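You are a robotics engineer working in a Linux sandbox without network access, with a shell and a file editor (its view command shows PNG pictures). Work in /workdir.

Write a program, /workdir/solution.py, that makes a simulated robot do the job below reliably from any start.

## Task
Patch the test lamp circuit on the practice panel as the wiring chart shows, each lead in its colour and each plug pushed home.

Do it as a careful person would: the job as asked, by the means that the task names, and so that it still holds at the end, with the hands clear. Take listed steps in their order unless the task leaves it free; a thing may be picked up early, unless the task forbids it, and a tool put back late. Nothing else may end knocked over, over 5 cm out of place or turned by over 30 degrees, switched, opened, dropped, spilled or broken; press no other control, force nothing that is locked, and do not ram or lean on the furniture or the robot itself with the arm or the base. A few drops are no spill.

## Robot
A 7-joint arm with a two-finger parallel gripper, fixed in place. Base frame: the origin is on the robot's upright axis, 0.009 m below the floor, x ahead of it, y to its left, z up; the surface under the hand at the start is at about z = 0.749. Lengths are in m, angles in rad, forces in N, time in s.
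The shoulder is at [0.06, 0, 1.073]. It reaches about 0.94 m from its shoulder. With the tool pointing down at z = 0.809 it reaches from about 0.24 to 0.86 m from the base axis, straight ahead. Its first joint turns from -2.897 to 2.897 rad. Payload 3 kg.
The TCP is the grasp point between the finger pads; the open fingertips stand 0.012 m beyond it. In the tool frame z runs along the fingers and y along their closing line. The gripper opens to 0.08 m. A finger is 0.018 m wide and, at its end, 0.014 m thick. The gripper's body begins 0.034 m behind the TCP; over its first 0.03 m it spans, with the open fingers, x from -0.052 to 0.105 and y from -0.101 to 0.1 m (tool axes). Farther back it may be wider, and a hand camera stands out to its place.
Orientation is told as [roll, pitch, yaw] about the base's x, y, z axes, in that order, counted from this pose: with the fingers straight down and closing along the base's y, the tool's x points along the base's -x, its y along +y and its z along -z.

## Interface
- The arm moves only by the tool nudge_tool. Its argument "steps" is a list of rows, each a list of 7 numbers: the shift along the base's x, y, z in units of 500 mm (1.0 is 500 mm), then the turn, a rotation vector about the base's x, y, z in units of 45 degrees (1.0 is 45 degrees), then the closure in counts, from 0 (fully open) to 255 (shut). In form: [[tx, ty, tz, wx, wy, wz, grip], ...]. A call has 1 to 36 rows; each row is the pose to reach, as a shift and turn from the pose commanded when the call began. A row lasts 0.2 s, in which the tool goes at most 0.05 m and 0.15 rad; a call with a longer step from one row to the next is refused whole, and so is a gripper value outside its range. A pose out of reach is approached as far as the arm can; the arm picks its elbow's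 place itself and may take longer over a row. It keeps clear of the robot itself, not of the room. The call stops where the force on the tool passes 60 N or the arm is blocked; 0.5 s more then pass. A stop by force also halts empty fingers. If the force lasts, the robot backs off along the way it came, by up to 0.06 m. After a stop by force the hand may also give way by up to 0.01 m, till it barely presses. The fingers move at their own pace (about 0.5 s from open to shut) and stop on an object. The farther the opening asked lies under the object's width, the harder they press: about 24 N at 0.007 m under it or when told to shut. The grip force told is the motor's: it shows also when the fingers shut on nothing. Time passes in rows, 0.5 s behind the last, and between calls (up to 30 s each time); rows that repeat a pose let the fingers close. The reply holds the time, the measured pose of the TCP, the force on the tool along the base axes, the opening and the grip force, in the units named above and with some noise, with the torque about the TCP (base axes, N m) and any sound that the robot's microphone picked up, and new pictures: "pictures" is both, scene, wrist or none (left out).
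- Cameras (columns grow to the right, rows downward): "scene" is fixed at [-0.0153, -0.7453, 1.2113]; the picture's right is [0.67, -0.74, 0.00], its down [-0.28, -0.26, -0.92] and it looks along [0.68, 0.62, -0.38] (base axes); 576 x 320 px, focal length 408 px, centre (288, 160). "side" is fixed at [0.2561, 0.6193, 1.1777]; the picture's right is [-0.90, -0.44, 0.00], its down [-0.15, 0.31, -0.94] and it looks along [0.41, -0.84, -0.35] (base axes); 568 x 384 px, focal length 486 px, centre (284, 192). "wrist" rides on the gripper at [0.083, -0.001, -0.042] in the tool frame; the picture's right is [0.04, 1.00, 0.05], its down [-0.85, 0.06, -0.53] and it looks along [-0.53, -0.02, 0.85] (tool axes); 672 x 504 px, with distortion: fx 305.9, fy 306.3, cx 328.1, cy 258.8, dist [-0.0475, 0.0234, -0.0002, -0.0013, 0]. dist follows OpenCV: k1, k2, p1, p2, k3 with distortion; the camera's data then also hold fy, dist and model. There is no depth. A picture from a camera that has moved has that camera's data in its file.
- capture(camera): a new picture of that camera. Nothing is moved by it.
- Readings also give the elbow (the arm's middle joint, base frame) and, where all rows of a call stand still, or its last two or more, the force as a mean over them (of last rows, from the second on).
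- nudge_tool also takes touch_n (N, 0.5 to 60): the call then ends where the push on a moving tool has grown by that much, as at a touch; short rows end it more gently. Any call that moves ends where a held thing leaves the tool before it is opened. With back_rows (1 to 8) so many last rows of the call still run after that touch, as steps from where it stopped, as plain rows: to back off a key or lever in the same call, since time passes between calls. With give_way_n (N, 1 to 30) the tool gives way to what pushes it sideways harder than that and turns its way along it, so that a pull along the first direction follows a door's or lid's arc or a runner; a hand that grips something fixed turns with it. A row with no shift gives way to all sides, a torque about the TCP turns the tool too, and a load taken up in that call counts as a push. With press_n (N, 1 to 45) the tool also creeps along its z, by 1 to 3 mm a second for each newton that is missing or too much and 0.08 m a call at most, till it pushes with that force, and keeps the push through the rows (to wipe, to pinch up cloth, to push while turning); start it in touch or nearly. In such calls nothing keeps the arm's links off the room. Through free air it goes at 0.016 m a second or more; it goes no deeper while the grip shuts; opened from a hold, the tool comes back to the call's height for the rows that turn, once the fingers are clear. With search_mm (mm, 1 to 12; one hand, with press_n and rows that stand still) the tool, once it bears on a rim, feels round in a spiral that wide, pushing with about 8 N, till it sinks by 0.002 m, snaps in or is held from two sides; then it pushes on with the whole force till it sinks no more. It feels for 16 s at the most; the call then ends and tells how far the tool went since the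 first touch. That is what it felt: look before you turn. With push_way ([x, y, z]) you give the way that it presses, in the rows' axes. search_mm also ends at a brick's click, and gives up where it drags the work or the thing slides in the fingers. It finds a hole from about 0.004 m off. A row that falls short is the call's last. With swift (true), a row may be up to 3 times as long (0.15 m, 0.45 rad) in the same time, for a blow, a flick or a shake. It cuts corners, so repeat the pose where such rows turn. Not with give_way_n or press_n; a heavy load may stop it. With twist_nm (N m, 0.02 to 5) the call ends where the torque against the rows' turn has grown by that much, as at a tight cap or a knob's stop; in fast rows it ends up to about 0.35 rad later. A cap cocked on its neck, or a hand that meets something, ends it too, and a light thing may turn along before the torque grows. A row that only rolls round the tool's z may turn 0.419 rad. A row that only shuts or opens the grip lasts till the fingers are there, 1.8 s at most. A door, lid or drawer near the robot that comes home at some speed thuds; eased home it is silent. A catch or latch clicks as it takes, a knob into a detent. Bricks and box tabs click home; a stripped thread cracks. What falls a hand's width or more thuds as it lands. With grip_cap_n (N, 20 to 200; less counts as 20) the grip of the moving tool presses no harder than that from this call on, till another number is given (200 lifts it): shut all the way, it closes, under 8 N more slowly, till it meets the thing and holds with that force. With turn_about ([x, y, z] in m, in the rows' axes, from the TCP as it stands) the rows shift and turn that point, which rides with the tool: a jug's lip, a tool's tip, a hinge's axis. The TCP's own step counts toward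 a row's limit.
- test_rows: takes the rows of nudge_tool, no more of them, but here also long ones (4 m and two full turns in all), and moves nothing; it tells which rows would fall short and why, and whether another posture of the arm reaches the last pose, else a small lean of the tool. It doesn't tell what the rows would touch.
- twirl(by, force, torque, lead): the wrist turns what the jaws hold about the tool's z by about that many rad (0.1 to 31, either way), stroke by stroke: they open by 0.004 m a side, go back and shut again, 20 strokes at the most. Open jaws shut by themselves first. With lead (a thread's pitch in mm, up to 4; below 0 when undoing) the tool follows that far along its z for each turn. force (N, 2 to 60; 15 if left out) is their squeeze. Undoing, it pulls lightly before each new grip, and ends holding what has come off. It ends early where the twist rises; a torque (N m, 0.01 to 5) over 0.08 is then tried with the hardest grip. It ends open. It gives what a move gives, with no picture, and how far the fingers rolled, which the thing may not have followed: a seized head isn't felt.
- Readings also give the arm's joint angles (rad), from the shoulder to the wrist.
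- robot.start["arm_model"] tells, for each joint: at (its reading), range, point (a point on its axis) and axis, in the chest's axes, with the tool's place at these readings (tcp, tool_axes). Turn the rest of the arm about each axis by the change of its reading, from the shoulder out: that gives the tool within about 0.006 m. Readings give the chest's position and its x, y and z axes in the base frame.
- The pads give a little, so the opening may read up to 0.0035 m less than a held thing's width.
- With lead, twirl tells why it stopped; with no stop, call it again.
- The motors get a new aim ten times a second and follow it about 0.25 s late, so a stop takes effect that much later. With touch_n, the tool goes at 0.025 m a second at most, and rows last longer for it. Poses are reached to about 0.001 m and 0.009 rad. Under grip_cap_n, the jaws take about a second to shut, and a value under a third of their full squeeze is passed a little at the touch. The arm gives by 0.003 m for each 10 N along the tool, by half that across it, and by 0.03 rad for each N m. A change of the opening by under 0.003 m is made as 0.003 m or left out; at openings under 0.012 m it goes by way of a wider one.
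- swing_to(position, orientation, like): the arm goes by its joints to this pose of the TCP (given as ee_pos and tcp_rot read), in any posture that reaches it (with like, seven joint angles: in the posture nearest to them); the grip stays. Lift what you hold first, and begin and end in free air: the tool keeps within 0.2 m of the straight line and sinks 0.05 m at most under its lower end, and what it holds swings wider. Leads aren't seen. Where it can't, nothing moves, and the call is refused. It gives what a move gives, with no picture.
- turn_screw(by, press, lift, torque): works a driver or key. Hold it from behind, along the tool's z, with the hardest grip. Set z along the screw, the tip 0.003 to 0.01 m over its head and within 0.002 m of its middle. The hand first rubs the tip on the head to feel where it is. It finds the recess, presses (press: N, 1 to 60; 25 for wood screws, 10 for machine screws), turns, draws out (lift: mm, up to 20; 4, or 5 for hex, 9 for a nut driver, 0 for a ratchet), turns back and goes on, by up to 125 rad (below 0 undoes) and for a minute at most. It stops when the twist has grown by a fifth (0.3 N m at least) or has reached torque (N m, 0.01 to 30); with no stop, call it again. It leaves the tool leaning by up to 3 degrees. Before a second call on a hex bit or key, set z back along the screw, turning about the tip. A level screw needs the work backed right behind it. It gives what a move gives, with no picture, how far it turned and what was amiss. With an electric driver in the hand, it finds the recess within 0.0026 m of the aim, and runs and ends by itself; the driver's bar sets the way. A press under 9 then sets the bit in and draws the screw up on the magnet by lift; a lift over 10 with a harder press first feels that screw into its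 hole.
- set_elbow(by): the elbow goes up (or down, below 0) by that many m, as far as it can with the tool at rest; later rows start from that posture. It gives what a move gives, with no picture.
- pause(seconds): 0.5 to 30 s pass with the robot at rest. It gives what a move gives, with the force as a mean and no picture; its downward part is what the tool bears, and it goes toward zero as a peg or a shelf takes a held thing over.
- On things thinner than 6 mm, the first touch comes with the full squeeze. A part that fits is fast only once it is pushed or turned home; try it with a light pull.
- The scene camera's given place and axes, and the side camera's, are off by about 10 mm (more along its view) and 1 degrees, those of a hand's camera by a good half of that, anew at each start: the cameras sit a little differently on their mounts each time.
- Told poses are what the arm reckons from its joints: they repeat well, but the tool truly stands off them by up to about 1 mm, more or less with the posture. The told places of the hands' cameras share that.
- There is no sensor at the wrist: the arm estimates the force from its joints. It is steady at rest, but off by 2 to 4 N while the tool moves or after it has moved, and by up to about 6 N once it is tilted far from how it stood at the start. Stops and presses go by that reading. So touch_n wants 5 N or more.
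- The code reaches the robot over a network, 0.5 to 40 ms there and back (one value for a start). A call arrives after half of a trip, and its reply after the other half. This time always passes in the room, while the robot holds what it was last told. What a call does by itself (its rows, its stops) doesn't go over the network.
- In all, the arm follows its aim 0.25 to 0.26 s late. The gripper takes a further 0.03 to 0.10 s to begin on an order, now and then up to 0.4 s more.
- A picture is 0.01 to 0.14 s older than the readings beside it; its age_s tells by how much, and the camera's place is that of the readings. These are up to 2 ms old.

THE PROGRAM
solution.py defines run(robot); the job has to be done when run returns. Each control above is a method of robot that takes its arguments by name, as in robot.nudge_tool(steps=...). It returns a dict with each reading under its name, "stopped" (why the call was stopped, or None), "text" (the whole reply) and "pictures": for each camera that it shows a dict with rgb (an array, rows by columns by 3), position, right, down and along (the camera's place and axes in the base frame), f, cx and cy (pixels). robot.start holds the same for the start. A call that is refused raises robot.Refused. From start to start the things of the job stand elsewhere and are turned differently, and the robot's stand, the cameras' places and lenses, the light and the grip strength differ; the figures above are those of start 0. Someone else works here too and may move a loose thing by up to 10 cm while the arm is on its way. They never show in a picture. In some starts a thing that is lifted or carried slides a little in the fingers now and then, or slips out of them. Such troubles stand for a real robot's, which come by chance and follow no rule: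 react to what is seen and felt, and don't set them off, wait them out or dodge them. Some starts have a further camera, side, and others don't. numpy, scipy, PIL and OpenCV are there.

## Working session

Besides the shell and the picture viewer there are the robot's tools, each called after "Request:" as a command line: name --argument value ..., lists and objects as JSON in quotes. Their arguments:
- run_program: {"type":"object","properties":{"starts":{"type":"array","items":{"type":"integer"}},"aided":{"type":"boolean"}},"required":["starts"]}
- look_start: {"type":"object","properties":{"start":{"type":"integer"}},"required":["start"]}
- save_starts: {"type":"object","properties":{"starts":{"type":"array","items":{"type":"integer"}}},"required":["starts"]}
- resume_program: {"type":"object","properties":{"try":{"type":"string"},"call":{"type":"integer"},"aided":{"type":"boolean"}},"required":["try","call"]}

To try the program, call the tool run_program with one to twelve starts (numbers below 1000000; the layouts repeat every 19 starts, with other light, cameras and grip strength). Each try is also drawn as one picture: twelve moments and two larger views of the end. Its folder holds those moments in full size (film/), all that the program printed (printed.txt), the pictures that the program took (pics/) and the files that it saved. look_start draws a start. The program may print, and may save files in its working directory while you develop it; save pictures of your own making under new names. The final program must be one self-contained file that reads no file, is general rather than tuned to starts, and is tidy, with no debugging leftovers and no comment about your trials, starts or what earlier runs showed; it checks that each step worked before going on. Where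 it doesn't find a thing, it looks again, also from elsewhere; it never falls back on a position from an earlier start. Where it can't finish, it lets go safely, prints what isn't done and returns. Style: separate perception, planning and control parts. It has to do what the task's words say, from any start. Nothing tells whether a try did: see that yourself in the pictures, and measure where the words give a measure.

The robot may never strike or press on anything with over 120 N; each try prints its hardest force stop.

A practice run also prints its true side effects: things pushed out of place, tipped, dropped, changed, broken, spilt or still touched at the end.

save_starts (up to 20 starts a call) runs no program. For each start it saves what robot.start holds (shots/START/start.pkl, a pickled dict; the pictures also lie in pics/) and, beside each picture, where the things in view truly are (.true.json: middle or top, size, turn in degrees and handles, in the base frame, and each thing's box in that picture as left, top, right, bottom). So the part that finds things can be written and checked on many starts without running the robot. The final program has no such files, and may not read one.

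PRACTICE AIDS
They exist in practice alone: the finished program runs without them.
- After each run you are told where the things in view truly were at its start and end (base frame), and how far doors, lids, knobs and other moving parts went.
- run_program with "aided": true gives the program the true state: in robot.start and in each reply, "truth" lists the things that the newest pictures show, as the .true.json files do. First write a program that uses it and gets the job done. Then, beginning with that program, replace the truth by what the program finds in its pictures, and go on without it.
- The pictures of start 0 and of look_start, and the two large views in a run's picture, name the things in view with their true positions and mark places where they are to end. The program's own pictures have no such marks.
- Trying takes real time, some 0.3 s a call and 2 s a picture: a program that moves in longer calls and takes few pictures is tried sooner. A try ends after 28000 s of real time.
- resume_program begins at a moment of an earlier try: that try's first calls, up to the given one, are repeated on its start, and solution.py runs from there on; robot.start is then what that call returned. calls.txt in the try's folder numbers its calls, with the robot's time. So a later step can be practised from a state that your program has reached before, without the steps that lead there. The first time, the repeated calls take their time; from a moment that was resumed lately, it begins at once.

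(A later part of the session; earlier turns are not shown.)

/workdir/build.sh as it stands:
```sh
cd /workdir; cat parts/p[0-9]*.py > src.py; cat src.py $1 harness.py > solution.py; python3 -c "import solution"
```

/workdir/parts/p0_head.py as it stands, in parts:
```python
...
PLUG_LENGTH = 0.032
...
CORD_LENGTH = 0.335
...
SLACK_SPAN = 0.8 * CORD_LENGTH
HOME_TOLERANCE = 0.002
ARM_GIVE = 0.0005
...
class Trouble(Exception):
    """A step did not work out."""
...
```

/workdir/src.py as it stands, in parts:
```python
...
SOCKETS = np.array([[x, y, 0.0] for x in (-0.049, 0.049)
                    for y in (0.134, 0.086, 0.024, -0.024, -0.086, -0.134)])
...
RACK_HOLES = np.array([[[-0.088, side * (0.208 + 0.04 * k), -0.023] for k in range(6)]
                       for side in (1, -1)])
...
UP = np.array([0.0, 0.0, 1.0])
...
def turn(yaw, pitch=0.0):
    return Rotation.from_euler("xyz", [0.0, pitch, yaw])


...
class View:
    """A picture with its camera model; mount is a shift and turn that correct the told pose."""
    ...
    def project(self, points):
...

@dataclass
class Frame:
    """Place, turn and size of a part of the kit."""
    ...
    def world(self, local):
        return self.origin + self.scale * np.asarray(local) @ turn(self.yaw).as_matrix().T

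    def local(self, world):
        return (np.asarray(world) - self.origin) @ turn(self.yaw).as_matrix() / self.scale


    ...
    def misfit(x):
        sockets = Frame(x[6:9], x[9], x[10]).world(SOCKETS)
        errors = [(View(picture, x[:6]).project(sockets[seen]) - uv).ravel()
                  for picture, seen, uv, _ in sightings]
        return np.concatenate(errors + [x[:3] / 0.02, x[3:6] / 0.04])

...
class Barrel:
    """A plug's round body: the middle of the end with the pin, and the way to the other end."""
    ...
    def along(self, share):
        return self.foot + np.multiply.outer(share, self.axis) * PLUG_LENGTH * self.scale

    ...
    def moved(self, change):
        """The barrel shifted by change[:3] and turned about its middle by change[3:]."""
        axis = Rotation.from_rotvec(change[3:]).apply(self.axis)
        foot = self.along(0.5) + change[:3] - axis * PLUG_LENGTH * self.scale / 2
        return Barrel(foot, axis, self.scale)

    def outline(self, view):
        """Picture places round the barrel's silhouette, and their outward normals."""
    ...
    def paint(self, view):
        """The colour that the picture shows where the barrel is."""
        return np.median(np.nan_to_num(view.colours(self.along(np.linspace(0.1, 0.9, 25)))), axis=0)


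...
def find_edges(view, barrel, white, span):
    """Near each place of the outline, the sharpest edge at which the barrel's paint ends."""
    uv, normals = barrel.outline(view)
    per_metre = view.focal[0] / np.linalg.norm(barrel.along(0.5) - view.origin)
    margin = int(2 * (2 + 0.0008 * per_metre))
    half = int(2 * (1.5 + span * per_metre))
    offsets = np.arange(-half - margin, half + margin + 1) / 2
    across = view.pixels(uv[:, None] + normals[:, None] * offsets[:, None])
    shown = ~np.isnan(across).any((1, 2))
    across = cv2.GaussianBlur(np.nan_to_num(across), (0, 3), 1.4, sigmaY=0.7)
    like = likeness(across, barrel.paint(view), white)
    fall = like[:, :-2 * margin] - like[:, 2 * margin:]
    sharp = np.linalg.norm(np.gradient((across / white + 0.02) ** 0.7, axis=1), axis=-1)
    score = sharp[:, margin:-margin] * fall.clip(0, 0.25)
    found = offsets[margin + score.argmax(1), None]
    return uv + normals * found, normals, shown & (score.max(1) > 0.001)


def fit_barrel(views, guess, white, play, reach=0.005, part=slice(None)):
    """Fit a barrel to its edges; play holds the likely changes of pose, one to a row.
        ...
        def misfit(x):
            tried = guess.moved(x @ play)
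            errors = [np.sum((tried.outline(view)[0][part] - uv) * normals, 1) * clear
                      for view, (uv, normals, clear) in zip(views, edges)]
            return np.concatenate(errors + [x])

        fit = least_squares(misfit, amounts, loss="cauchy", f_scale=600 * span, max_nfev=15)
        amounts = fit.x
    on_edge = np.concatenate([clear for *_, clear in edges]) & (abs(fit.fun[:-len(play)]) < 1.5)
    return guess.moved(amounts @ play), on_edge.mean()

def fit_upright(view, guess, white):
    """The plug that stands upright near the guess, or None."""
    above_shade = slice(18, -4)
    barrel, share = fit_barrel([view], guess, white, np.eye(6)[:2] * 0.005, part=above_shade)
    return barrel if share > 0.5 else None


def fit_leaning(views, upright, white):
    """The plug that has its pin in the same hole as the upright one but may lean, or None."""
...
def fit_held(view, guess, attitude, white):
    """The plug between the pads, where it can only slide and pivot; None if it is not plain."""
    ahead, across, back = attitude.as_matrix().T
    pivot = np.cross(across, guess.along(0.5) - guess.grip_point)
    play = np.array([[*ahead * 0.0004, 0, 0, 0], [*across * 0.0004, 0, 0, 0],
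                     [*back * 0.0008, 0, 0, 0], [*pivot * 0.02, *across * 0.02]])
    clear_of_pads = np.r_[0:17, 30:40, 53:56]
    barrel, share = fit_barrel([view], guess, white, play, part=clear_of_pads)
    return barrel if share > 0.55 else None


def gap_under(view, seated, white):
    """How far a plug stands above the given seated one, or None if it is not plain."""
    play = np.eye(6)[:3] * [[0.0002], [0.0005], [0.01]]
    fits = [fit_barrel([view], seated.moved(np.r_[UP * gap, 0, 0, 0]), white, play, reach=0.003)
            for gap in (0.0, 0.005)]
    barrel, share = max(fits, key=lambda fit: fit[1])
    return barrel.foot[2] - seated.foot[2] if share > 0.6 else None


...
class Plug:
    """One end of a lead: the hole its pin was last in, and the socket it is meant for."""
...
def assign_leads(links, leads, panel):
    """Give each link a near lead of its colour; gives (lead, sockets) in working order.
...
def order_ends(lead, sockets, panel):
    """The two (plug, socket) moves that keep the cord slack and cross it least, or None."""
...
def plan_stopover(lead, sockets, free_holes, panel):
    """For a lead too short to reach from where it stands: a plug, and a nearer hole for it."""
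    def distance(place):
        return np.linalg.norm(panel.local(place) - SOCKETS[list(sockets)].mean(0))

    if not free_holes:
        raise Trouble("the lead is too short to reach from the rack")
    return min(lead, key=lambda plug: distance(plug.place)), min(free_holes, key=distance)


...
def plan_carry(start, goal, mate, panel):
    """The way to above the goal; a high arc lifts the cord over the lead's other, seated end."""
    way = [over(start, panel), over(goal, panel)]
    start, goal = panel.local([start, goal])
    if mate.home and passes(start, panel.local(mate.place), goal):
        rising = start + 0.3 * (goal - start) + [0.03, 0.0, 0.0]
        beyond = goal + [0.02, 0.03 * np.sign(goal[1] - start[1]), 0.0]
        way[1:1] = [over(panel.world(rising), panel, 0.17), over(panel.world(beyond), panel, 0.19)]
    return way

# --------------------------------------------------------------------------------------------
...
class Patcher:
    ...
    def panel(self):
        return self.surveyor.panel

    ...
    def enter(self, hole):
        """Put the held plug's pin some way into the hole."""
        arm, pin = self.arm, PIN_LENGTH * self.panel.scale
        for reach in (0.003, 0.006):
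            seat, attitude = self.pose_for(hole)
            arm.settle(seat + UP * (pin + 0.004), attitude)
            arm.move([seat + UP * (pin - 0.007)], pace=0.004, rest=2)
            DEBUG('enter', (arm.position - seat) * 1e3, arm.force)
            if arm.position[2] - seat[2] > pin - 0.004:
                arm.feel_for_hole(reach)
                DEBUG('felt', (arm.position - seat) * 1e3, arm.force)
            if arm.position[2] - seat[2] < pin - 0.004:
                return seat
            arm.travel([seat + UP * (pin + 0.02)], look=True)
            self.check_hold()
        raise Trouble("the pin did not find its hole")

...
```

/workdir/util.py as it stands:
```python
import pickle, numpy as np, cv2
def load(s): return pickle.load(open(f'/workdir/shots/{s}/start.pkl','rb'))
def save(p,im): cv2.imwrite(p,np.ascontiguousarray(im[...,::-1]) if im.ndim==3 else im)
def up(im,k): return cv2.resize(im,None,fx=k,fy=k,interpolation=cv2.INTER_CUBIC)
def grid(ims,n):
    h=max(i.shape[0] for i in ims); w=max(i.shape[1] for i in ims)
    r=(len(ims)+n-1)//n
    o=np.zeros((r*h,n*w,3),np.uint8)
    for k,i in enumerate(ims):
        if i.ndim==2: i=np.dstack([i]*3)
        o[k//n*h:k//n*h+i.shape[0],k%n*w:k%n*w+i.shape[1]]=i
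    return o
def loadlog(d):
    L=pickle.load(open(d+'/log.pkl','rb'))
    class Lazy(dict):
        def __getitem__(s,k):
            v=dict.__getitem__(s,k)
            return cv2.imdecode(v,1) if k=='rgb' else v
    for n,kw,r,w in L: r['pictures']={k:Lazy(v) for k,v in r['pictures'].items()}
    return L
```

```bash
cd /workdir; cat > nt.py <<'E'
import pickle,sys,numpy as np
np.set_printoptions(precision=1,suppress=True,linewidth=200)
N=pickle.load(open(sys.argv[1]+'/notes.pkl','rb'))
a,b=int(sys.argv[2]),int(sys.argv[3]); tags=sys.argv[4:]
def f(x):
    if isinstance(x,tuple) and len(x)==3 and np.shape(x[1])==(3,): return f'B{x[0]*1e3}{np.degrees(x[1][:2])}'
    if isinstance(x,float): return f'{x:.2f}'
    return str(x)
for n in N:
    if a<=n[0]<=b and (not tags or n[1] in tags): print(*map(f,n))
E
python3 nt.py runs/008_start17 0 165 PLUG enter felt push top gap hole; for s in 9 15 18 13 12; do echo; echo $s $(python3 - <<E
import pickle
N=pickle.load(open('runs/008_start$s/notes.pkl','rb'))
for n in N:
    if n[1]=='PLUG': print('|',end='')
    if n[1]=='felt': print('F',end=' ')
    if n[1]=='push': print(f'{n[3][2]:.0f}/{n[3][0]:.0f}@{n[4][2]:.1f}'+'S'*n[5],end=' ')
    if n[1]=='top': print(f'T{n[2]:.1f}',end=' ')
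    if n[1]=='gap': print('g',n[3] and round(n[3],1),end=' ')
E
); done
```

```text
10 PLUG red 9
18 hole [ 0.  -0.1  0. ]
22 enter [ 0.2  0.3 10.7] [-3.2  1.   6.2]
24 push 18 [-3.7  0.8  9.6] [0.4 0.1 5.5] False True
25 push 30 [-1.4 -0.1 25.8] [-0.4  0.5  4.5] False True
26 push 40 [-1.1  0.7 35.8] [-0.6  0.4  3.6] False True
29 gap 9 4.19
34 push 18 [-1.2  0.  17.4] [0.3 0.1 5.1] False True
35 push 32 [-1.1  0.6 27.7] [-0.5  0.1  4.1] False True
36 push 43 [ 2.5  0.2 32.8] [-0.4  0.3 -0.2] True True
37 top -0.00 True
38 PLUG red 10
47 hole [ 0.  -0.1  0. ]
51 enter [ 0.4  0.  10.6] [-2.1  2.   6.1]
53 push 18 [-2.5  2.6 14.5] [0.3 0.2 9.2] False True
54 push 30 [ 1.9  1.  20. ] [-0.5  0.2  5.4] False True
55 push 40 [-1.4  1.4 35.3] [-0.5  0.1  3.4] False True
58 gap 10 4.43
64 push 18 [-0.2  0.6 14.6] [-0.2  0.3  4.9] False True
65 push 32 [ 0.2  1.4 30.1] [-0.5  0.4  4.2] False True
66 push 43 [ 2.9 -1.6 30.5] [-0.4  0.6 -0.3] True True
67 top -0.10 True
68 PLUG yellow 5
76 hole [-0.2 -0.2  0. ]
78 enter [-0.3  0.4 10.8] [-2.4  2.   8.7]
80 push 18 [-3.   2.8  9.1] [-0.3  0.1  5.8] False True
81 push 30 [-2.6  0.7 26.8] [-0.7  0.4  4.4] False True
82 push 40 [ 3.1 -1.1 30.4] [-0.5  0.5 -0.5] True True
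85 gap 5 -0.91
85 PLUG yellow 11
93 hole [-0.2 -0.3  0. ]
97 enter [ 0.4 -0.  10.7] [-3.6  4.5  8.4]
99 push 18 [-1.6  3.1 10.3] [0.1 0.3 5.9] False True
100 push 30 [-1.3  1.7 26.1] [-0.4  0.6  4.8] False True
101 push 40 [-1.4 -0.3 34.8] [-0.4  0.7  3.9] False True
104 gap 11 4.24
110 push 18 [ 0.3  0.1 13.9] [ 0.3 -0.3  5.4] False True
111 push 32 [ 1.7 -0.1 27.8] [-0.2 -0.   4.2] False True
112 push 43 [ 4.8 -0.6 32.7] [ 0.   0.1 -0.3] True True
113 top -0.10 True
114 PLUG black 0
124 hole [-0.1  0.4  0. ]
128 enter [ 0.5  0.2 10.2] [-1.1  0.9  6.7]
130 push 18 [0.9 1.5 9.1] [0.2 0.1 5.2] False True
131 push 30 [-0.8 -0.2 28.2] [-0.   0.4  3.3] False True
132 push 40 [ 2.5  0.8 27.5] [ 0.2  0.4 -1.6] True True
135 gap 0 None
139 push 18 [-0.8  1.1  9.5] [-1.2  0.  -0.3] False True
140 top -0.30 False
141 PLUG black 6
151 hole [0.2 0.2 0. ]
153 enter [-0.  -0.4 10.8] [-2.1  0.9  6.9]
154 felt [ 0.3  1.8 11.1] [-0.4  0.6  8.4]
157 enter [ 0.5  0.2 13. ] [-3.6  3.9 11.1]
158 felt [-3.7  1.  10.9] [-1.1  0.9  8. ]
161 PLUG red 7

9 |15/-2@5.4 18/3@-0.4S g None 7/0@0.0 T0.0 |15/1@5.0 17/4@-0.4S g None 9/-1@0.0 T0.0 |15/-2@4.8 17/4@-0.6S g -0.9 |F 14/-2@5.2 16/2@-0.5S g 6.1 7/-1@-0.2 T-0.2 |17/-1@4.7 19/3@-0.3S g None 8/1@-0.1 T1.0 |14/-2@5.6 18/1@-0.7S g None 9/2@-0.1 T-0.1 |15/-4@4.7 17/4@-0.6S g None 7/2@-0.3 T-0.3 |15/1@5.5 17/4@-0.7S g -0.2 |16/-1@4.7 17/1@-0.6S g 4.6 10/-1@-0.1 T-0.1 |17/-3@5.6 18/5@0.3S g None 11/1@-0.2 T-0.2 |g -1.6 g -1.9 g 9.5 g 1.3 g -2.3 g -4.7 g None g -5.8 g -3.4 g -3.6 g 7.1

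15 |8/-1@6.0 27/-1@4.0 28/5@-0.6S g -0.7 |9/-1@5.5 28/-1@4.2 37/1@3.2 g 4.4 18/-2@5.7 29/-1@5.1 34/2@0.4S T0.6 |9/-3@5.8 27/-3@4.4 29/3@-0.7S g -0.8 |17/-5@9.7 20/2@5.3 34/2@4.0 g 4.5 18/2@5.8 29/1@5.1 32/2@0.5S T0.7 |9/1@6.1 30/-1@4.4 30/3@-1.0S g None 11/-0@0.5 T0.6 |15/-1@5.7 26/1@4.5 30/3@-0.4S g 6.7 10/-2@0.5 T0.5 |10/-4@5.8 26/-2@4.3 35/0@3.5 g 4.2 18/-1@5.8 31/-2@4.9 33/2@0.3S T0.4 |F 8/-0@5.9 27/1@4.4 29/2@-0.9S g -0.3 |9/-2@5.8 28/-1@4.0 31/3@-0.6S g 4.9 11/1@0.6 T0.7 |11/-4@5.7 27/-2@4.1 28/4@-0.9S g -0.3 g None g None g None g None g None g None g None g None g None g None

18 |14/-1@4.3 18/3@-0.9S g None 9/1@-0.1 T-0.0 |12/-2@4.6 20/4@-0.5S g -0.8 |14/-1@4.6 19/4@-0.7S g -1.3 |13/-2@4.4 18/2@-0.6S g 5.8 6/-0@-0.0 T-0.0 |14/-2@4.6 19/2@-0.7S g None 11/1@-0.1 T-0.0 |14/-0@4.1 18/4@-0.7S g None 10/-1@0.1 T0.1 |14/3@4.8 18/4@-0.8S g -1.9 |13/-1@4.9 18/3@-1.0S g -0.7 |14/0@4.4 21/2@-0.9S g 0.1 |15/-3@4.4 16/4@-1.2S g -0.9 |g None g None g None g None g None g None g None g None g None g None g None

13 |8/4@2.0 23/3@-0.4S g -1.0 |11/3@3.6 20/4@-0.4S g None 10/-1@0.6 T0.7 |9/5@1.2S g 0.5 |6/-1@0.3S g 3.9 8/1@0.7 T0.8 |6/4@-0.8S g None 10/1@0.5 T0.7 |10/2@2.3 22/1@-0.3S g 4.6 9/0@0.5 T0.6 |7/1@1.0 23/4@-0.7S g 5.3 8/0@0.5 T0.6 |7/6@-0.1S g -1.0 |6/4@-0.4S g 2.2 10/0@0.7 T0.8 |7/2@1.8 26/-1@0.1S g -0.7 F |g None g None g None g None g None g None g None g None g None g None g None

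12 |14/-1@4.7 20/1@0.0S g -0.5 |13/-1@4.3 20/3@-0.7S g None 11/-2@0.0 T0.0 |11/-1@2.3 25/2@-0.3S g -0.6 |13/-2@4.8 20/2@0.2S g 5.7 9/1@0.0 T0.3 |12/2@2.5 24/0@-0.7S g None 11/-0@0.0 T0.0 |12/4@4.0 21/1@-0.1S g None 10/0@0.2 T0.2 |12/2@4.6 21/3@-0.6S g None 8/1@0.0 T0.0 |F 15/-2@5.9 19/4@0.9S g 0.0 |10/0@1.8 26/3@-1.1S g 1.1 |15/-5@4.5 20/3@-0.2S g -0.0 g -0.9 g None g 8.5 g 3.3 g -1.6 g -1.7 g 2.3 g None g -2.0 g 6.3
```

```bash
cd /workdir; cat >> util.py <<'E'
def notes(d): return pickle.load(open(d+'/notes.pkl','rb'))
def ctx(d):
    import src
    L=loadlog(d); N=notes(d); c=[n for n in N if n[1]=='cal'][0]
    m,F,w=c[2],src.Frame(*c[3]),c[4]
    return L,N,m,F,w,(lambda i: src.View(L[i][2]['pictures']['wrist'],m))
def crop(v,p,barrels=(),text='',h=60,wd=50,k=2,gam=.7):
    c=v.project(p).astype(int); c=np.clip(c,-50,[720,550]); P=300
    im=up(np.pad(v.rgb,((P,P),(P,P),(0,0)))[c[1]+P-h:c[1]+P+h,c[0]+P-wd:c[0]+P+wd],k)
    im=(255*(im/255)**gam).astype(np.uint8)
    for b,col in zip(barrels,((0,255,0),(255,0,255),(0,255,255))):
        if b is not None:
            for u in b.outline(v)[0]: cv2.circle(im,tuple(((u-c+[wd,h]+.5)*k-.5).round().astype(int).tolist()),1,col,-1)
    cv2.putText(im,text,(2,12),0,.4,(0,0,0),3);cv2.putText(im,text,(2,12),0,.4,(255,255,255)); return im
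E
cat > t11.py <<'E'
from util import *
from src import *
ims=[]
for s in (9,13):
    L,N,m,F,w,V=ctx(f'runs/008_start{s}')
    for n in N:
        if n[1]=='gap' and (s==9 or n[0]<240):
            v=V(n[0]); b=Barrel(F.world(SOCKETS[n[2]]),UP,F.scale)
            ims.append(crop(v,b.along(.5),[b],f'{s} {n[2]} {n[3] and round(n[3],1)}'))
save('v/a.png',grid(ims,8))
E
python3 t11.py
```

```text
Traceback (most recent call last):
  File "/workdir/t11.py", line 2, in <module>
    from src import *
  File "/workdir/src.py", line 12, in <module>
    from scipy.optimize import least_squares, linear_sum_assignment
  File "scipy/linalg/_cythonized_array_utils.pyx", line 11, in init scipy.linalg._cythonized_array_utils
  File "/workdir/nt.py", line 3, in <module>
    N=pickle.load(open(sys.argv[1]+'/notes.pkl','rb'))
                       ~~~~~~~~^^^
IndexError: list index out of range
```

View /workdir/v/a.png

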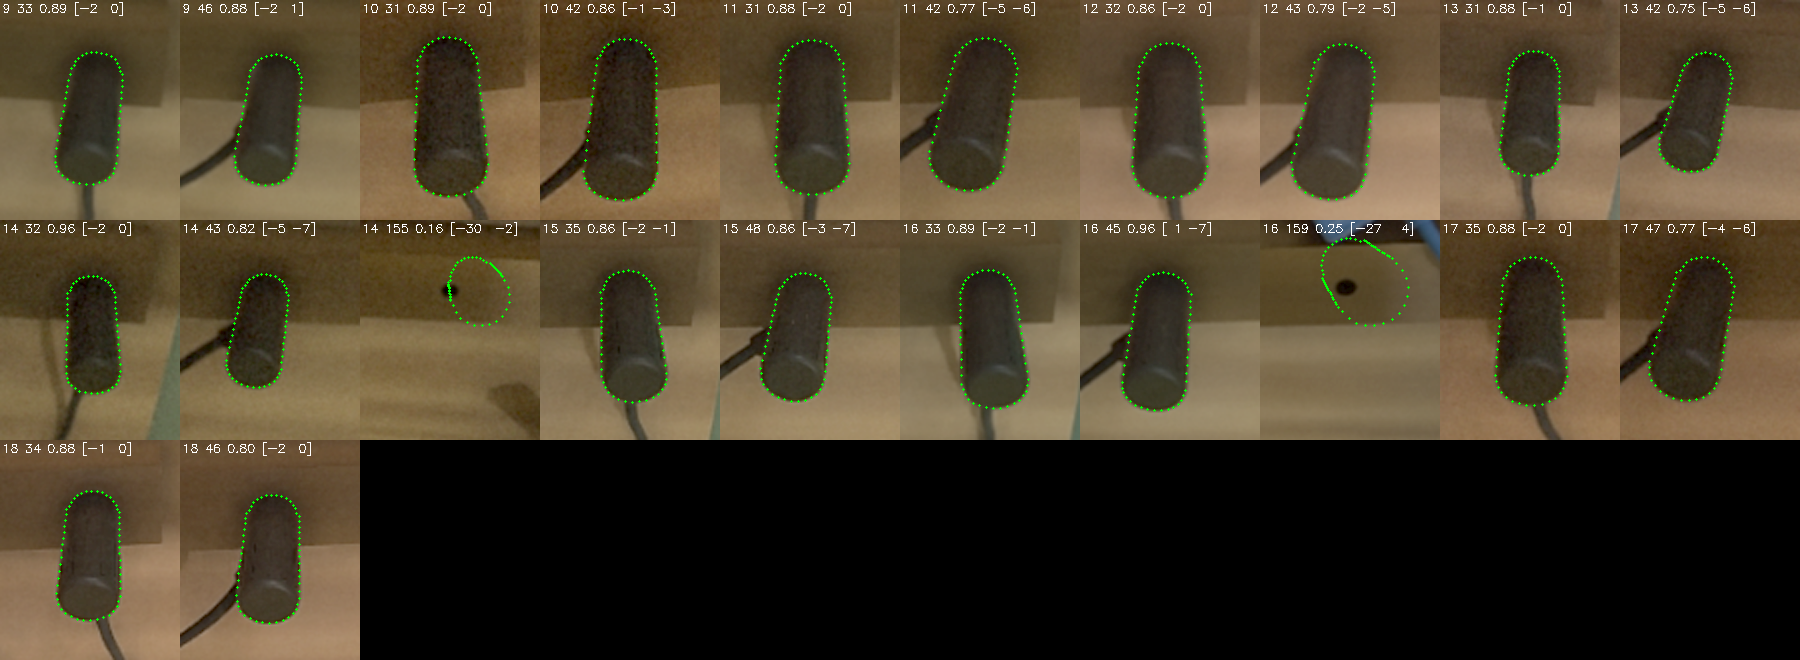

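```bash
cd /workdir; mv nt.py note.py; rm -rf __pycache__/nt*; python3 t11.py 2>&1 | tail -5
```

```text
(no output)
```

View /workdir/v/a.png

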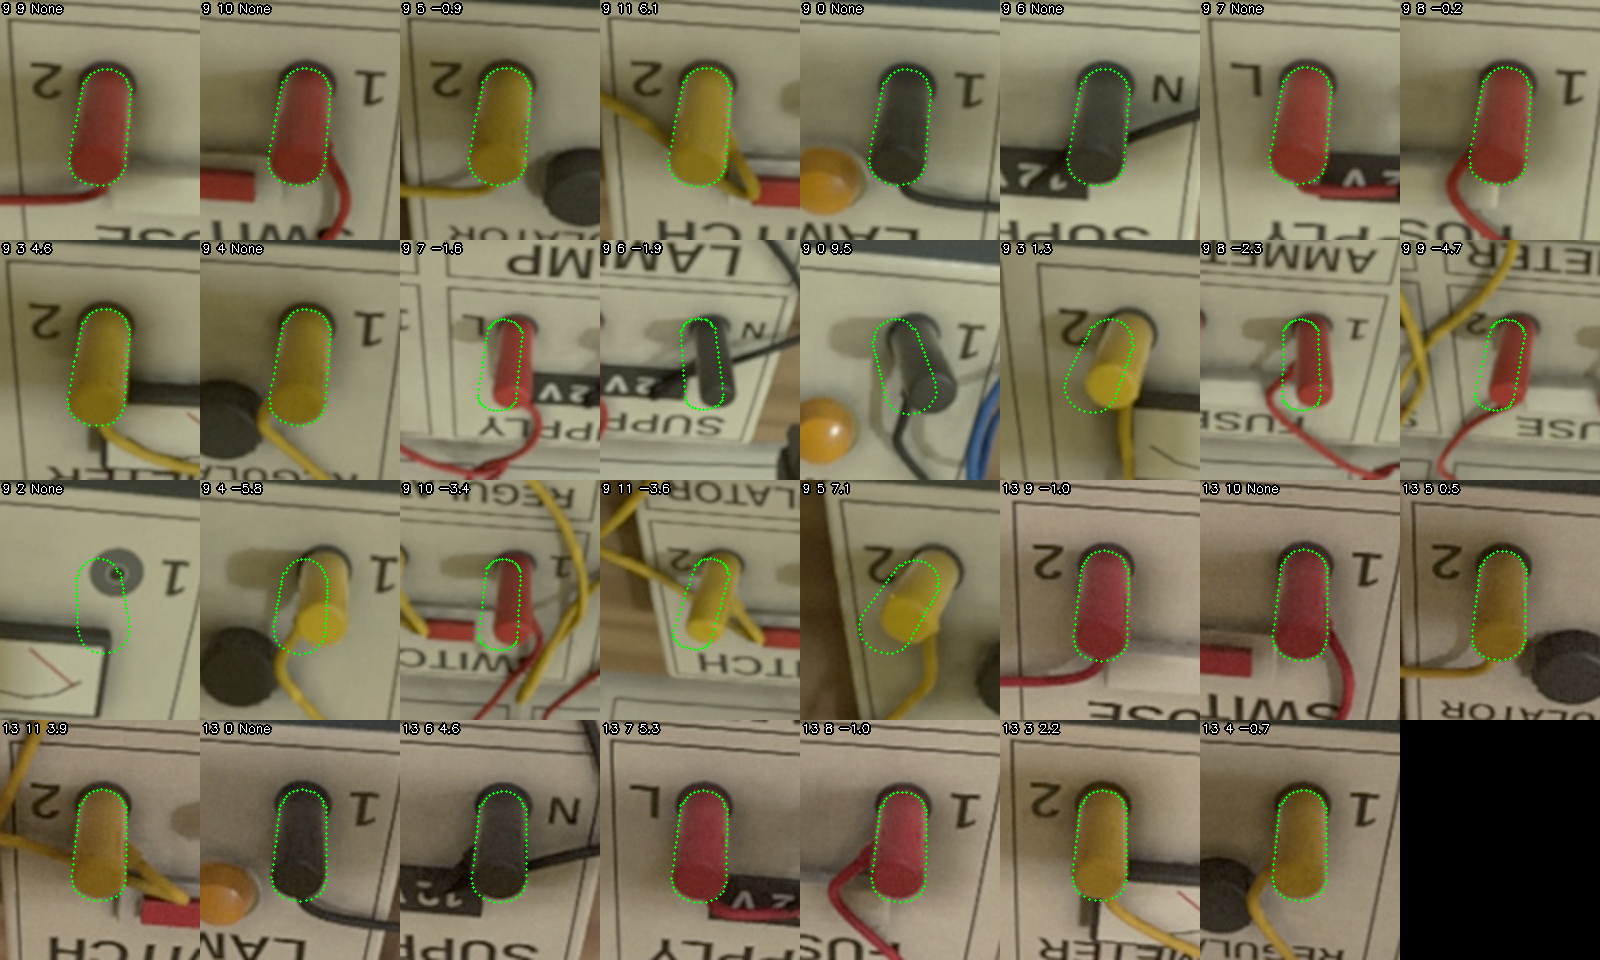

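```bash
cd /workdir; cat > t12.py <<'E'
from util import *
from src import *
np.set_printoptions(precision=1,suppress=True,linewidth=200)
L,N,m,F,w,V=ctx(f'runs/008_start9'); print(w)
for n in [n for n in N if n[1]=='gap'][:6]:
    v=V(n[0]); b=Barrel(F.world(SOCKETS[n[2]]),UP,F.scale)
    uv,nr,c=find_edges(v,b,w,.001); d=np.sum((uv-b.outline(v)[0])*nr,1)
    print(n[2],b.paint(v),''.join('.#'[int(x)] for x in c)); print(d)
E
python3 t12.py
```

```text
[145.  142.3 105.4]
9 [78.7 27.1 17.1] ########################################################
[ 3.5  3.5  3.5  3.5  3.5  3.5  3.5  3.5  3.5  3.5  3.5  3.5  3.5  1.   0.5  0.   0.   0.  -2.5 -2.5 -2.5 -3.   0.   0.   0.   0.  -0.5 -0.5 -0.5 -1.  -1.  -1.  -0.5 -0.5 -1.   2.   3.5 -0.5 -0.5
 -0.5 -0.5 -1.  -1.5  1.   1.  -2.  -2.  -2.  -2.  -1.5  1.   1.   0.5  0.5  0.5  0.5]
10 [76.5 27.  18. ] #########################################..#############
[ 1.5  3.5  3.5  3.5  3.5  3.5  3.5  3.5  3.5  3.5  3.5  3.5  3.5  0.5  0.   0.   0.   0.   0.   0.  -2.  -2.  -2.  -2.  -2.  -2.  -2.  -1.  -1.  -1.5 -1.  -1.  -0.5 -0.5 -0.5 -0.5 -0.5  0.   0.
  0.  -0.5  2.5  3.   3.5  3.5  3.5  3.  -1.  -0.5 -1.  -1.5 -1.5 -1.5 -2.   0.5  3. ]
5 [76.  59.3  8. ] ########################################################
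[ 1.5  1.5  3.5  3.5  3.5  3.5  3.5  3.5  3.5  3.5  3.5  3.5  1.   0.5  0.   0.   0.   0.   0.5  0.5  0.5 -1.5 -1.  -0.5  0.   0.   0.   0.  -0.5 -1.  -1.  -1.  -1.  -2.   3.5  0.  -0.5 -0.5 -0.5
 -0.5 -1.5  1.5  1.  -1.5  0.   0.5 -1.  -1.5 -1.5 -1.5 -1.5  1.   0.5  0.5  0.5  0.5]
11 [98.2 79.  17.6] ########################################################
[ 1.5  1.5  1.   1.   3.5  3.5  3.5  3.5  3.5  3.5  3.5  3.5  0.5  0.5  0.   0.   0.   0.   0.   0.   0.   0.5  0.5  0.  -0.5  3.5 -0.5 -0.5 -1.  -1.  -1.  -1.  -1.  -1.  -1.  -1.  -0.5 -0.5 -1.
  3.5  1.5  1.   1.   1.   0.   3.5  1.   0.5 -1.5 -1.5  1.   1.   1.   1.   0.5  0.5]
0 [27.3 25.5 18. ] #####################################.##################
[ 3.5  3.5  3.5  3.5  3.5  3.5  3.5  3.5  3.5  3.5  3.5  3.5  3.5  3.5  3.5  3.   3.  -3.  -2.5 -2.5 -2.  -1.5 -1.  -1.  -0.5 -0.5 -1.   2.5  0.  -0.5 -0.5 -0.5 -0.5 -0.5 -0.5  0.   3.5  3.  -0.5
  0.   0.   0.   0.   0.   0.  -0.5 -0.5 -0.5 -0.5 -1.  -1.5 -1.5 -1.5 -2.   3.5  3.5]
6 [35.1 33.9 25.1] #######################..######...##############.#######
[ 3.5  3.5  3.5  3.5  3.5  3.5  3.5  3.5  3.5  3.5  3.5  3.5  3.5  3.5  3.5  3.5  0.5 -3.  -2.5 -2.5 -1.5 -1.  -1.   3.5  3.  -2.   0.5  1.   1.   1.   0.5 -3.5 -3.5  3.5 -1.  -1.  -1.  -1.  -1.
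 -1.  -1.  -0.5 -0.5  0.   0.   3.5  0.5  0.5 -2.5 -2.  -2.5 -3.  -3.  -3.   3.   3. ]
```

```bash
cd /workdir; cat > bench.py <<'E'
from util import *
from src import *
import sys
np.set_printoptions(precision=1,suppress=True,linewidth=200)
def near(r,p):
    c=[t for t in r.get('truth',[]) if 'plug' in t['name'] and np.linalg.norm(np.array(t['centre'])-p)<.012]
    return c[0] if c else None
import src
_fb=src.fit_barrel; SH=[]
def fb(*a,**k):
    r=_fb(*a,**k); SH.append(r[1]); return r
src.fit_barrel=fb
def sh():
    x=max(SH); SH.clear(); return int(x*100)
for d in sys.argv[2:]:
    L,N,m,F,w,V=ctx('runs/'+d); B=turn(F.yaw); out=[]
    H=F.world(RACK_HOLES.reshape(-1,3)); hole=None
    for n in N:
        r=L[n[0]][2]
        if n[1]=='hole': hole=np.zeros(3) if n[2] is None else n[2]/1e3
        if n[1]=='gap' and 'g' in sys.argv[1] and 'let_go' in L[n[0]][3]:
            g=gap_under(V(n[0]),Barrel(F.world(SOCKETS[n[2]])+hole,UP,F.scale),w); t=near(r,F.world(SOCKETS[n[2]])+UP*.01)
            out.append(f"{g and round(g*1e3,1)}/{t and round((t['centre'][2]-F.origin[2]-.008*F.scale)*1e3)}:{sh()}")
        if n[1]=='locate' and n[2] and 'l' in sys.argv[1]:
            h=np.r_[r['ee_pos'][:2],H[0,2]]
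            b=fit_leaning([V(n[0]-1),V(n[0])],Barrel(h,UP,F.scale),w); t=near(r,h+UP*.008)
            out.append(f"{b and np.degrees(B.inv().apply(b.axis)[:2]).round().astype(int)}/{t and t['tilt']}:{sh()}")
        if n[1]=='held' and 'h' in sys.argv[1]:
            e=Barrel(*n[2]); b=fit_held(V(n[0]),e,Rotation.from_euler('xyz',r['tcp_rot']),w); t=near(r,e.along(.25))
            out.append(f"{b and B.inv().apply(b.tip-e.tip)[[0,2]]*1e3}/{t and t['tilt']}:{sh()}")
    print(d,*out)
E
R="008_start9 008_start13 008_start17"; python3 bench.py l $R; python3 bench.py h $R
python3 - <<'E'
p='parts/p2_plug.py'; t=open(p).read()
t=t.replace('''    found = offsets[margin + score.argmax(1), None]
    return uv + normals * found, normals, shown & (score.max(1) > 0.001)
''','''    offsets, score = offsets[margin + 1:-margin - 1], np.where(
        score[:, 1:-1] > np.maximum(score[:, :-2], score[:, 2:]).clip(0.001), score[:, 1:-1], 0)
    found = offsets[(np.sqrt(score) * np.exp(-(2 * offsets / half) ** 2)).argmax(1), None]
    return uv + normals * found, normals, shown & score.any(1)
''')
t=t.replace('''            errors = [np.sum((tried.outline(view)[0][part] - uv) * normals, 1) * clear
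                      for view, (uv, normals, clear) in zip(views, edges)]
            return np.concatenate(errors + [x])

        fit = least_squares(misfit, amounts, loss="cauchy", f_scale=600 * span, max_nfev=15)
        amounts = fit.x
    on_edge = np.concatenate([clear for *_, clear in edges]) & (abs(fit.fun[:-len(play)]) < 1.5)
''','''            return np.concatenate([np.sum((tried.outline(view)[0][part] - uv) * normals, 1) * clear
                                   for view, (uv, normals, clear) in zip(views, edges)])

        def softened(x, knee=600 * span):
            errors = misfit(x)
            return np.r_[np.sign(errors) * knee * np.sqrt(np.log1p((errors / knee) ** 2)), x]

        amounts = least_squares(softened, amounts, max_nfev=15).x
    on_edge = np.concatenate([clear for *_, clear in edges]) & (abs(misfit(amounts)) < 1.5)
''')
t=t.replace('''    above_shade = slice(18, -4)
''','').replace("part=above_shade","part=ABOVE_FOOT")
t=t.replace('''    play = np.eye(6)[:3] * [[0.0002], [0.0005], [0.01]]
    fits = [fit_barrel([view], seated.moved(np.r_[UP * gap, 0, 0, 0]), white, play, reach=0.003)
            for gap in (0.0, 0.005)]''','''    play = np.eye(6)[:3] * [[0.0002], [0.0002], [0.005]]
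    fits = [fit_barrel([view], seated.moved(rise), white, play, 0.003, ABOVE_FOOT)
            for rise in (np.zeros(6), play[2])]''')
t=t.replace('''@dataclass
class Barrel''','''
# Stretches of a barrel's outline, which runs round the foot, up, round the top and down.
ABOVE_FOOT = np.r_[18:52]
CLEAR_OF_PADS = np.r_[0:17, 30:40, 53:56]


@dataclass
class Barrel''').replace("    clear_of_pads = np.r_[0:17, 30:40, 53:56]\n","").replace("part=clear_of_pads","part=CLEAR_OF_PADS")
open(p,'w').write(t)
E
sh build.sh; echo; python3 bench.py l $R; python3 bench.py h $R;  python3 bench.py g $R
```

```text
008_start9 [0 1]/0:83 [0 1]/0:90 [0 0]/0:91 [0 0]/0:97 [0 1]/None:79 [-1  1]/None:75 [0 0]/0:91 [-1 -4]/5:93 [0 0]/0:95 [-3 -2]/4:96 [0 0]/0:89
008_start13 [1 1]/0:81 [0 1]/0:87 [0 0]/0:90 [-6  6]/9:95 [0 0]/None:81 [-5 -6]/None:77 [0 1]/0:89 [-3 -6]/7:90 [0 0]/0:91 [ 1 -8]/7:90 [1 0]/0:89
008_start17 [0 1]/0:82 [0 1]/0:86 [1 0]/0:90 [-6  6]/9:90 [0 1]/None:77 [-6 -6]/None:62 [-1  0]/0:93 [-5 -6]/8:95 [0 0]/0:89 [-6 -6]/10:87 [ 1 -1]/0:86
008_start9 [ 0.2 -0.3]/0:83 [ 0.1 -0.1]/1:73 [ 1.1 -0. ]/0:93 [-0.   0.1]/0:73 [ 1.3 -0.2]/None:96 [0.2 0.2]/None:86 [0.1 0.3]/1:83 [ 0.  -0.5]/1:90 [ 0.5 -0.1]/0:93 [ 1.1 -0.7]/1:86 [ 1.8 -0. ]/1:90
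008_start13 [ 0.  -0.3]/1:90 [-0.4 -0.4]/0:86 [ 0.4 -0.7]/0:100 [ 0.2 -0.2]/2:70 [0.6 0.4]/None:96 [-1.2  0.6]/None:90 [-0.1  0.1]/0:86 [-0.3 -0.3]/1:90 [0.5 0.1]/0:100 [-0.  -0.4]/1:96 [0.  0.1]/3:93
008_start17 [-0.3 -0.1]/0:76 [-0.4  0.3]/0:73 [0.6 0.1]/0:96 [ 0.9 -0.4]/1:80 [-0.1  0.7]/None:96 [0.3 0.3]/None:86 [0.3 0.4]/None:76 [1.5 0.4]/None:83 [ 0.6 -0. ]/0:96 [ 0.1 -0.1]/0:83 [ 0.3 -0.2]/0:93 [0.1 0.2]/1:90 [0.3 1. ]/1:96

008_start9 [0 1]/0:91 [0 1]/0:100 [0 0]/0:93 [0 0]/0:97 [1 1]/None:84 [0 0]/None:82 [-1  0]/0:97 [ 0 -5]/5:97 [0 0]/0:96 [-3 -2]/4:94 [0 0]/0:94
008_start13 [0 0]/0:89 [0 0]/0:94 [0 0]/0:95 [-6  6]/9:96 [0 0]/None:83 [-5 -6]/None:82 [0 0]/0:93 [-3 -7]/7:97 [0 0]/0:93 [ 1 -7]/7:97 [0 0]/0:94
008_start17 [0 1]/0:88 [0 1]/0:91 [ 1 -1]/0:91 [-6  6]/9:95 [0 0]/None:89 [-6 -6]/None:71 [-1  0]/0:97 [-5 -6]/8:98 [0 0]/0:95 [-6 -7]/10:92 [ 0 -1]/0:89
008_start9 [ 0.3 -0.3]/0:80 [ 0.2 -0.2]/1:86 [ 0.7 -0.1]/0:100 [0.1 0. ]/0:83 [ 1.  -0.3]/None:96 [-0.   0.2]/None:86 [0.1 0.2]/1:86 [ 0.  -0.5]/1:90 [ 0.3 -0. ]/0:86 [ 0.7 -0.7]/1:90 [ 1. -0.]/1:96
008_start13 [ 0.1 -0.3]/1:83 [-0.5 -0.4]/0:90 [ 0.3 -0.6]/0:100 [ 0.1 -0.2]/2:90 [0.5 0.4]/None:96 [-0.3  0.5]/None:90 [-0.2  0.2]/0:93 [-0.4 -0.3]/1:90 [0.5 0.1]/0:100 [-0.1 -0.4]/1:96 [0.  0.1]/3:93
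008_start17 [-0.1 -0.1]/0:90 [0.  0.2]/0:86 [0.4 0.1]/0:90 [ 0.5 -0.4]/1:80 [-0.1  0.7]/None:96 [0.3 0.3]/None:90 [0.4 0.4]/None:93 [1.1 0.3]/None:86 [0.4 0. ]/0:96 [ 0.2 -0.1]/0:90 [ 0.4 -0.3]/0:90 [0.2 0.2]/1:93 [0.4 0.9]/1:96
008_start9 -0.5/0:94 -0.4/0:85 -0.5/0:97 -0.5/0:94 -0.6/None:88 -0.3/None:64 -0.2/0:88 -0.2/0:91 -0.4/0:94 -0.3/0:82
008_start13 -0.8/0:88 -0.4/0:73 0.4/1:100 -1.1/1:85 -0.8/None:79 -1.1/None:67 -0.9/0:97 -1.0/0:97 -0.6/0:97 -0.7/0:94
008_start17 4.2/5:91 4.5/5:82 -0.8/0:88 4.2/5:85 -0.3/None:85 5.0/5:85 None/5:29 -0.1/0:94 -0.5/0:97
```

```bash
cd /workdir; python3 - <<'E'
p='parts/p3_plan.py'; t=open(p).read()
t=t.replace('''    if not free_holes:
        raise Trouble("the lead is too short to reach from the rack")
    return min(lead, key=lambda plug: distance(plug.place)), min(free_holes, key=distance)
''','''    mover, anchor = sorted(lead, key=lambda plug: distance(plug.place))
    in_reach = [hole for hole in free_holes
                if np.linalg.norm(hole - anchor.place) < SLACK_SPAN * panel.scale]
    if not in_reach:
        raise Trouble("the lead is too short to reach from the rack")
    return mover, min(in_reach, key=distance)
''')
t=t.replace('''0.19)]
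    return way''','''0.19)]
    if np.linalg.norm(way - mate.place - UP * PLUG_LENGTH, axis=1).max() > TAUT_SPAN * panel.scale:
        raise Trouble("the cord would be pulled taut")
    return way''')
open(p,'w').write(t)
p='parts/p0_head.py'; t=open(p).read()
t=t.replace("HOME_TOL","TAUT_SPAN = 0.88 * CORD_LENGTH\nHOME_TOL")
open(p,'w').write(t)
p='parts/p5_job.py'; t=open(p).read()
t=t.replace("> pin - 0.004","> pin - 0.0023").replace("< pin - 0.004","<= pin - 0.0023")
open(p,'w').write(t)
E
sh build.sh; cat > t13.py <<'E'
from src import *
F=Frame(np.array([.6,0,.8]),.2,.95); H=list(F.world(RACK_HOLES.reshape(-1,3)))
leads=[(Plug(c,H[2*k]),Plug(c,H[2*k+1])) for k,c in enumerate('yellow red black red blue yellow'.split())]
links=[('black',0,6),('red',7,8),('red',9,10),('yellow',5,11),('yellow',3,4),('blue',1,2)]
P=[p for l in leads for p in l]
def go(p,g,l):
    mate=l[l[0] is p]; w=plan_carry(p.place,g,mate,F)
    print(p.colour,F.local(p.place).round(3),F.local(g).round(3),(np.linalg.norm(w-mate.place-UP*.032,axis=1)/F.scale).round(3)); p.place=g
for l,s in assign_leads(links,leads,F):
    m=order_ends(l,s,F)
    if m is None:
        go(*plan_stopover(l,s,[h for h in H if all(np.linalg.norm(h-p.place)>.01 for p in P)],F),l); m=order_ends(l,s,F)
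    for p,k in m: go(p,F.world(SOCKETS[k]),l); p.home=True
E
python3 t13.py
```

```text
red [-0.088 -0.208 -0.023] [ 0.049 -0.024  0.   ] [0.093 0.276]
red [-0.088 -0.248 -0.023] [ 0.049 -0.086  0.   ] [0.27  0.087]
black [-0.088  0.408 -0.023] [-0.049  0.134  0.   ] [0.093 0.252]
black [-0.088  0.368 -0.023] [0.049 0.134 0.   ] [0.245 0.115]
yellow [-0.088 -0.408 -0.023] [-0.049 -0.134  0.   ] [0.093 0.252]
yellow [-0.088 -0.368 -0.023] [ 0.049 -0.134  0.   ] [0.245 0.115]
red [-0.088  0.328 -0.023] [0.049 0.086 0.   ] [0.093 0.258]
red [-0.088  0.288 -0.023] [0.049 0.024 0.   ] [0.252 0.201 0.191 0.087]
yellow [-0.088  0.248 -0.023] [-0.049 -0.024  0.   ] [0.093 0.25 ]
yellow [-0.088  0.208 -0.023] [-0.049 -0.086  0.   ] [0.243 0.204 0.191 0.087]
blue [-0.088 -0.288 -0.023] [-0.088 -0.208 -0.023] [0.093 0.147]
blue [-0.088 -0.328 -0.023] [-0.049  0.024  0.   ] [0.147 0.25 ]
blue [-0.088 -0.208 -0.023] [-0.049  0.086  0.   ] [0.243 0.204 0.191 0.087]
```

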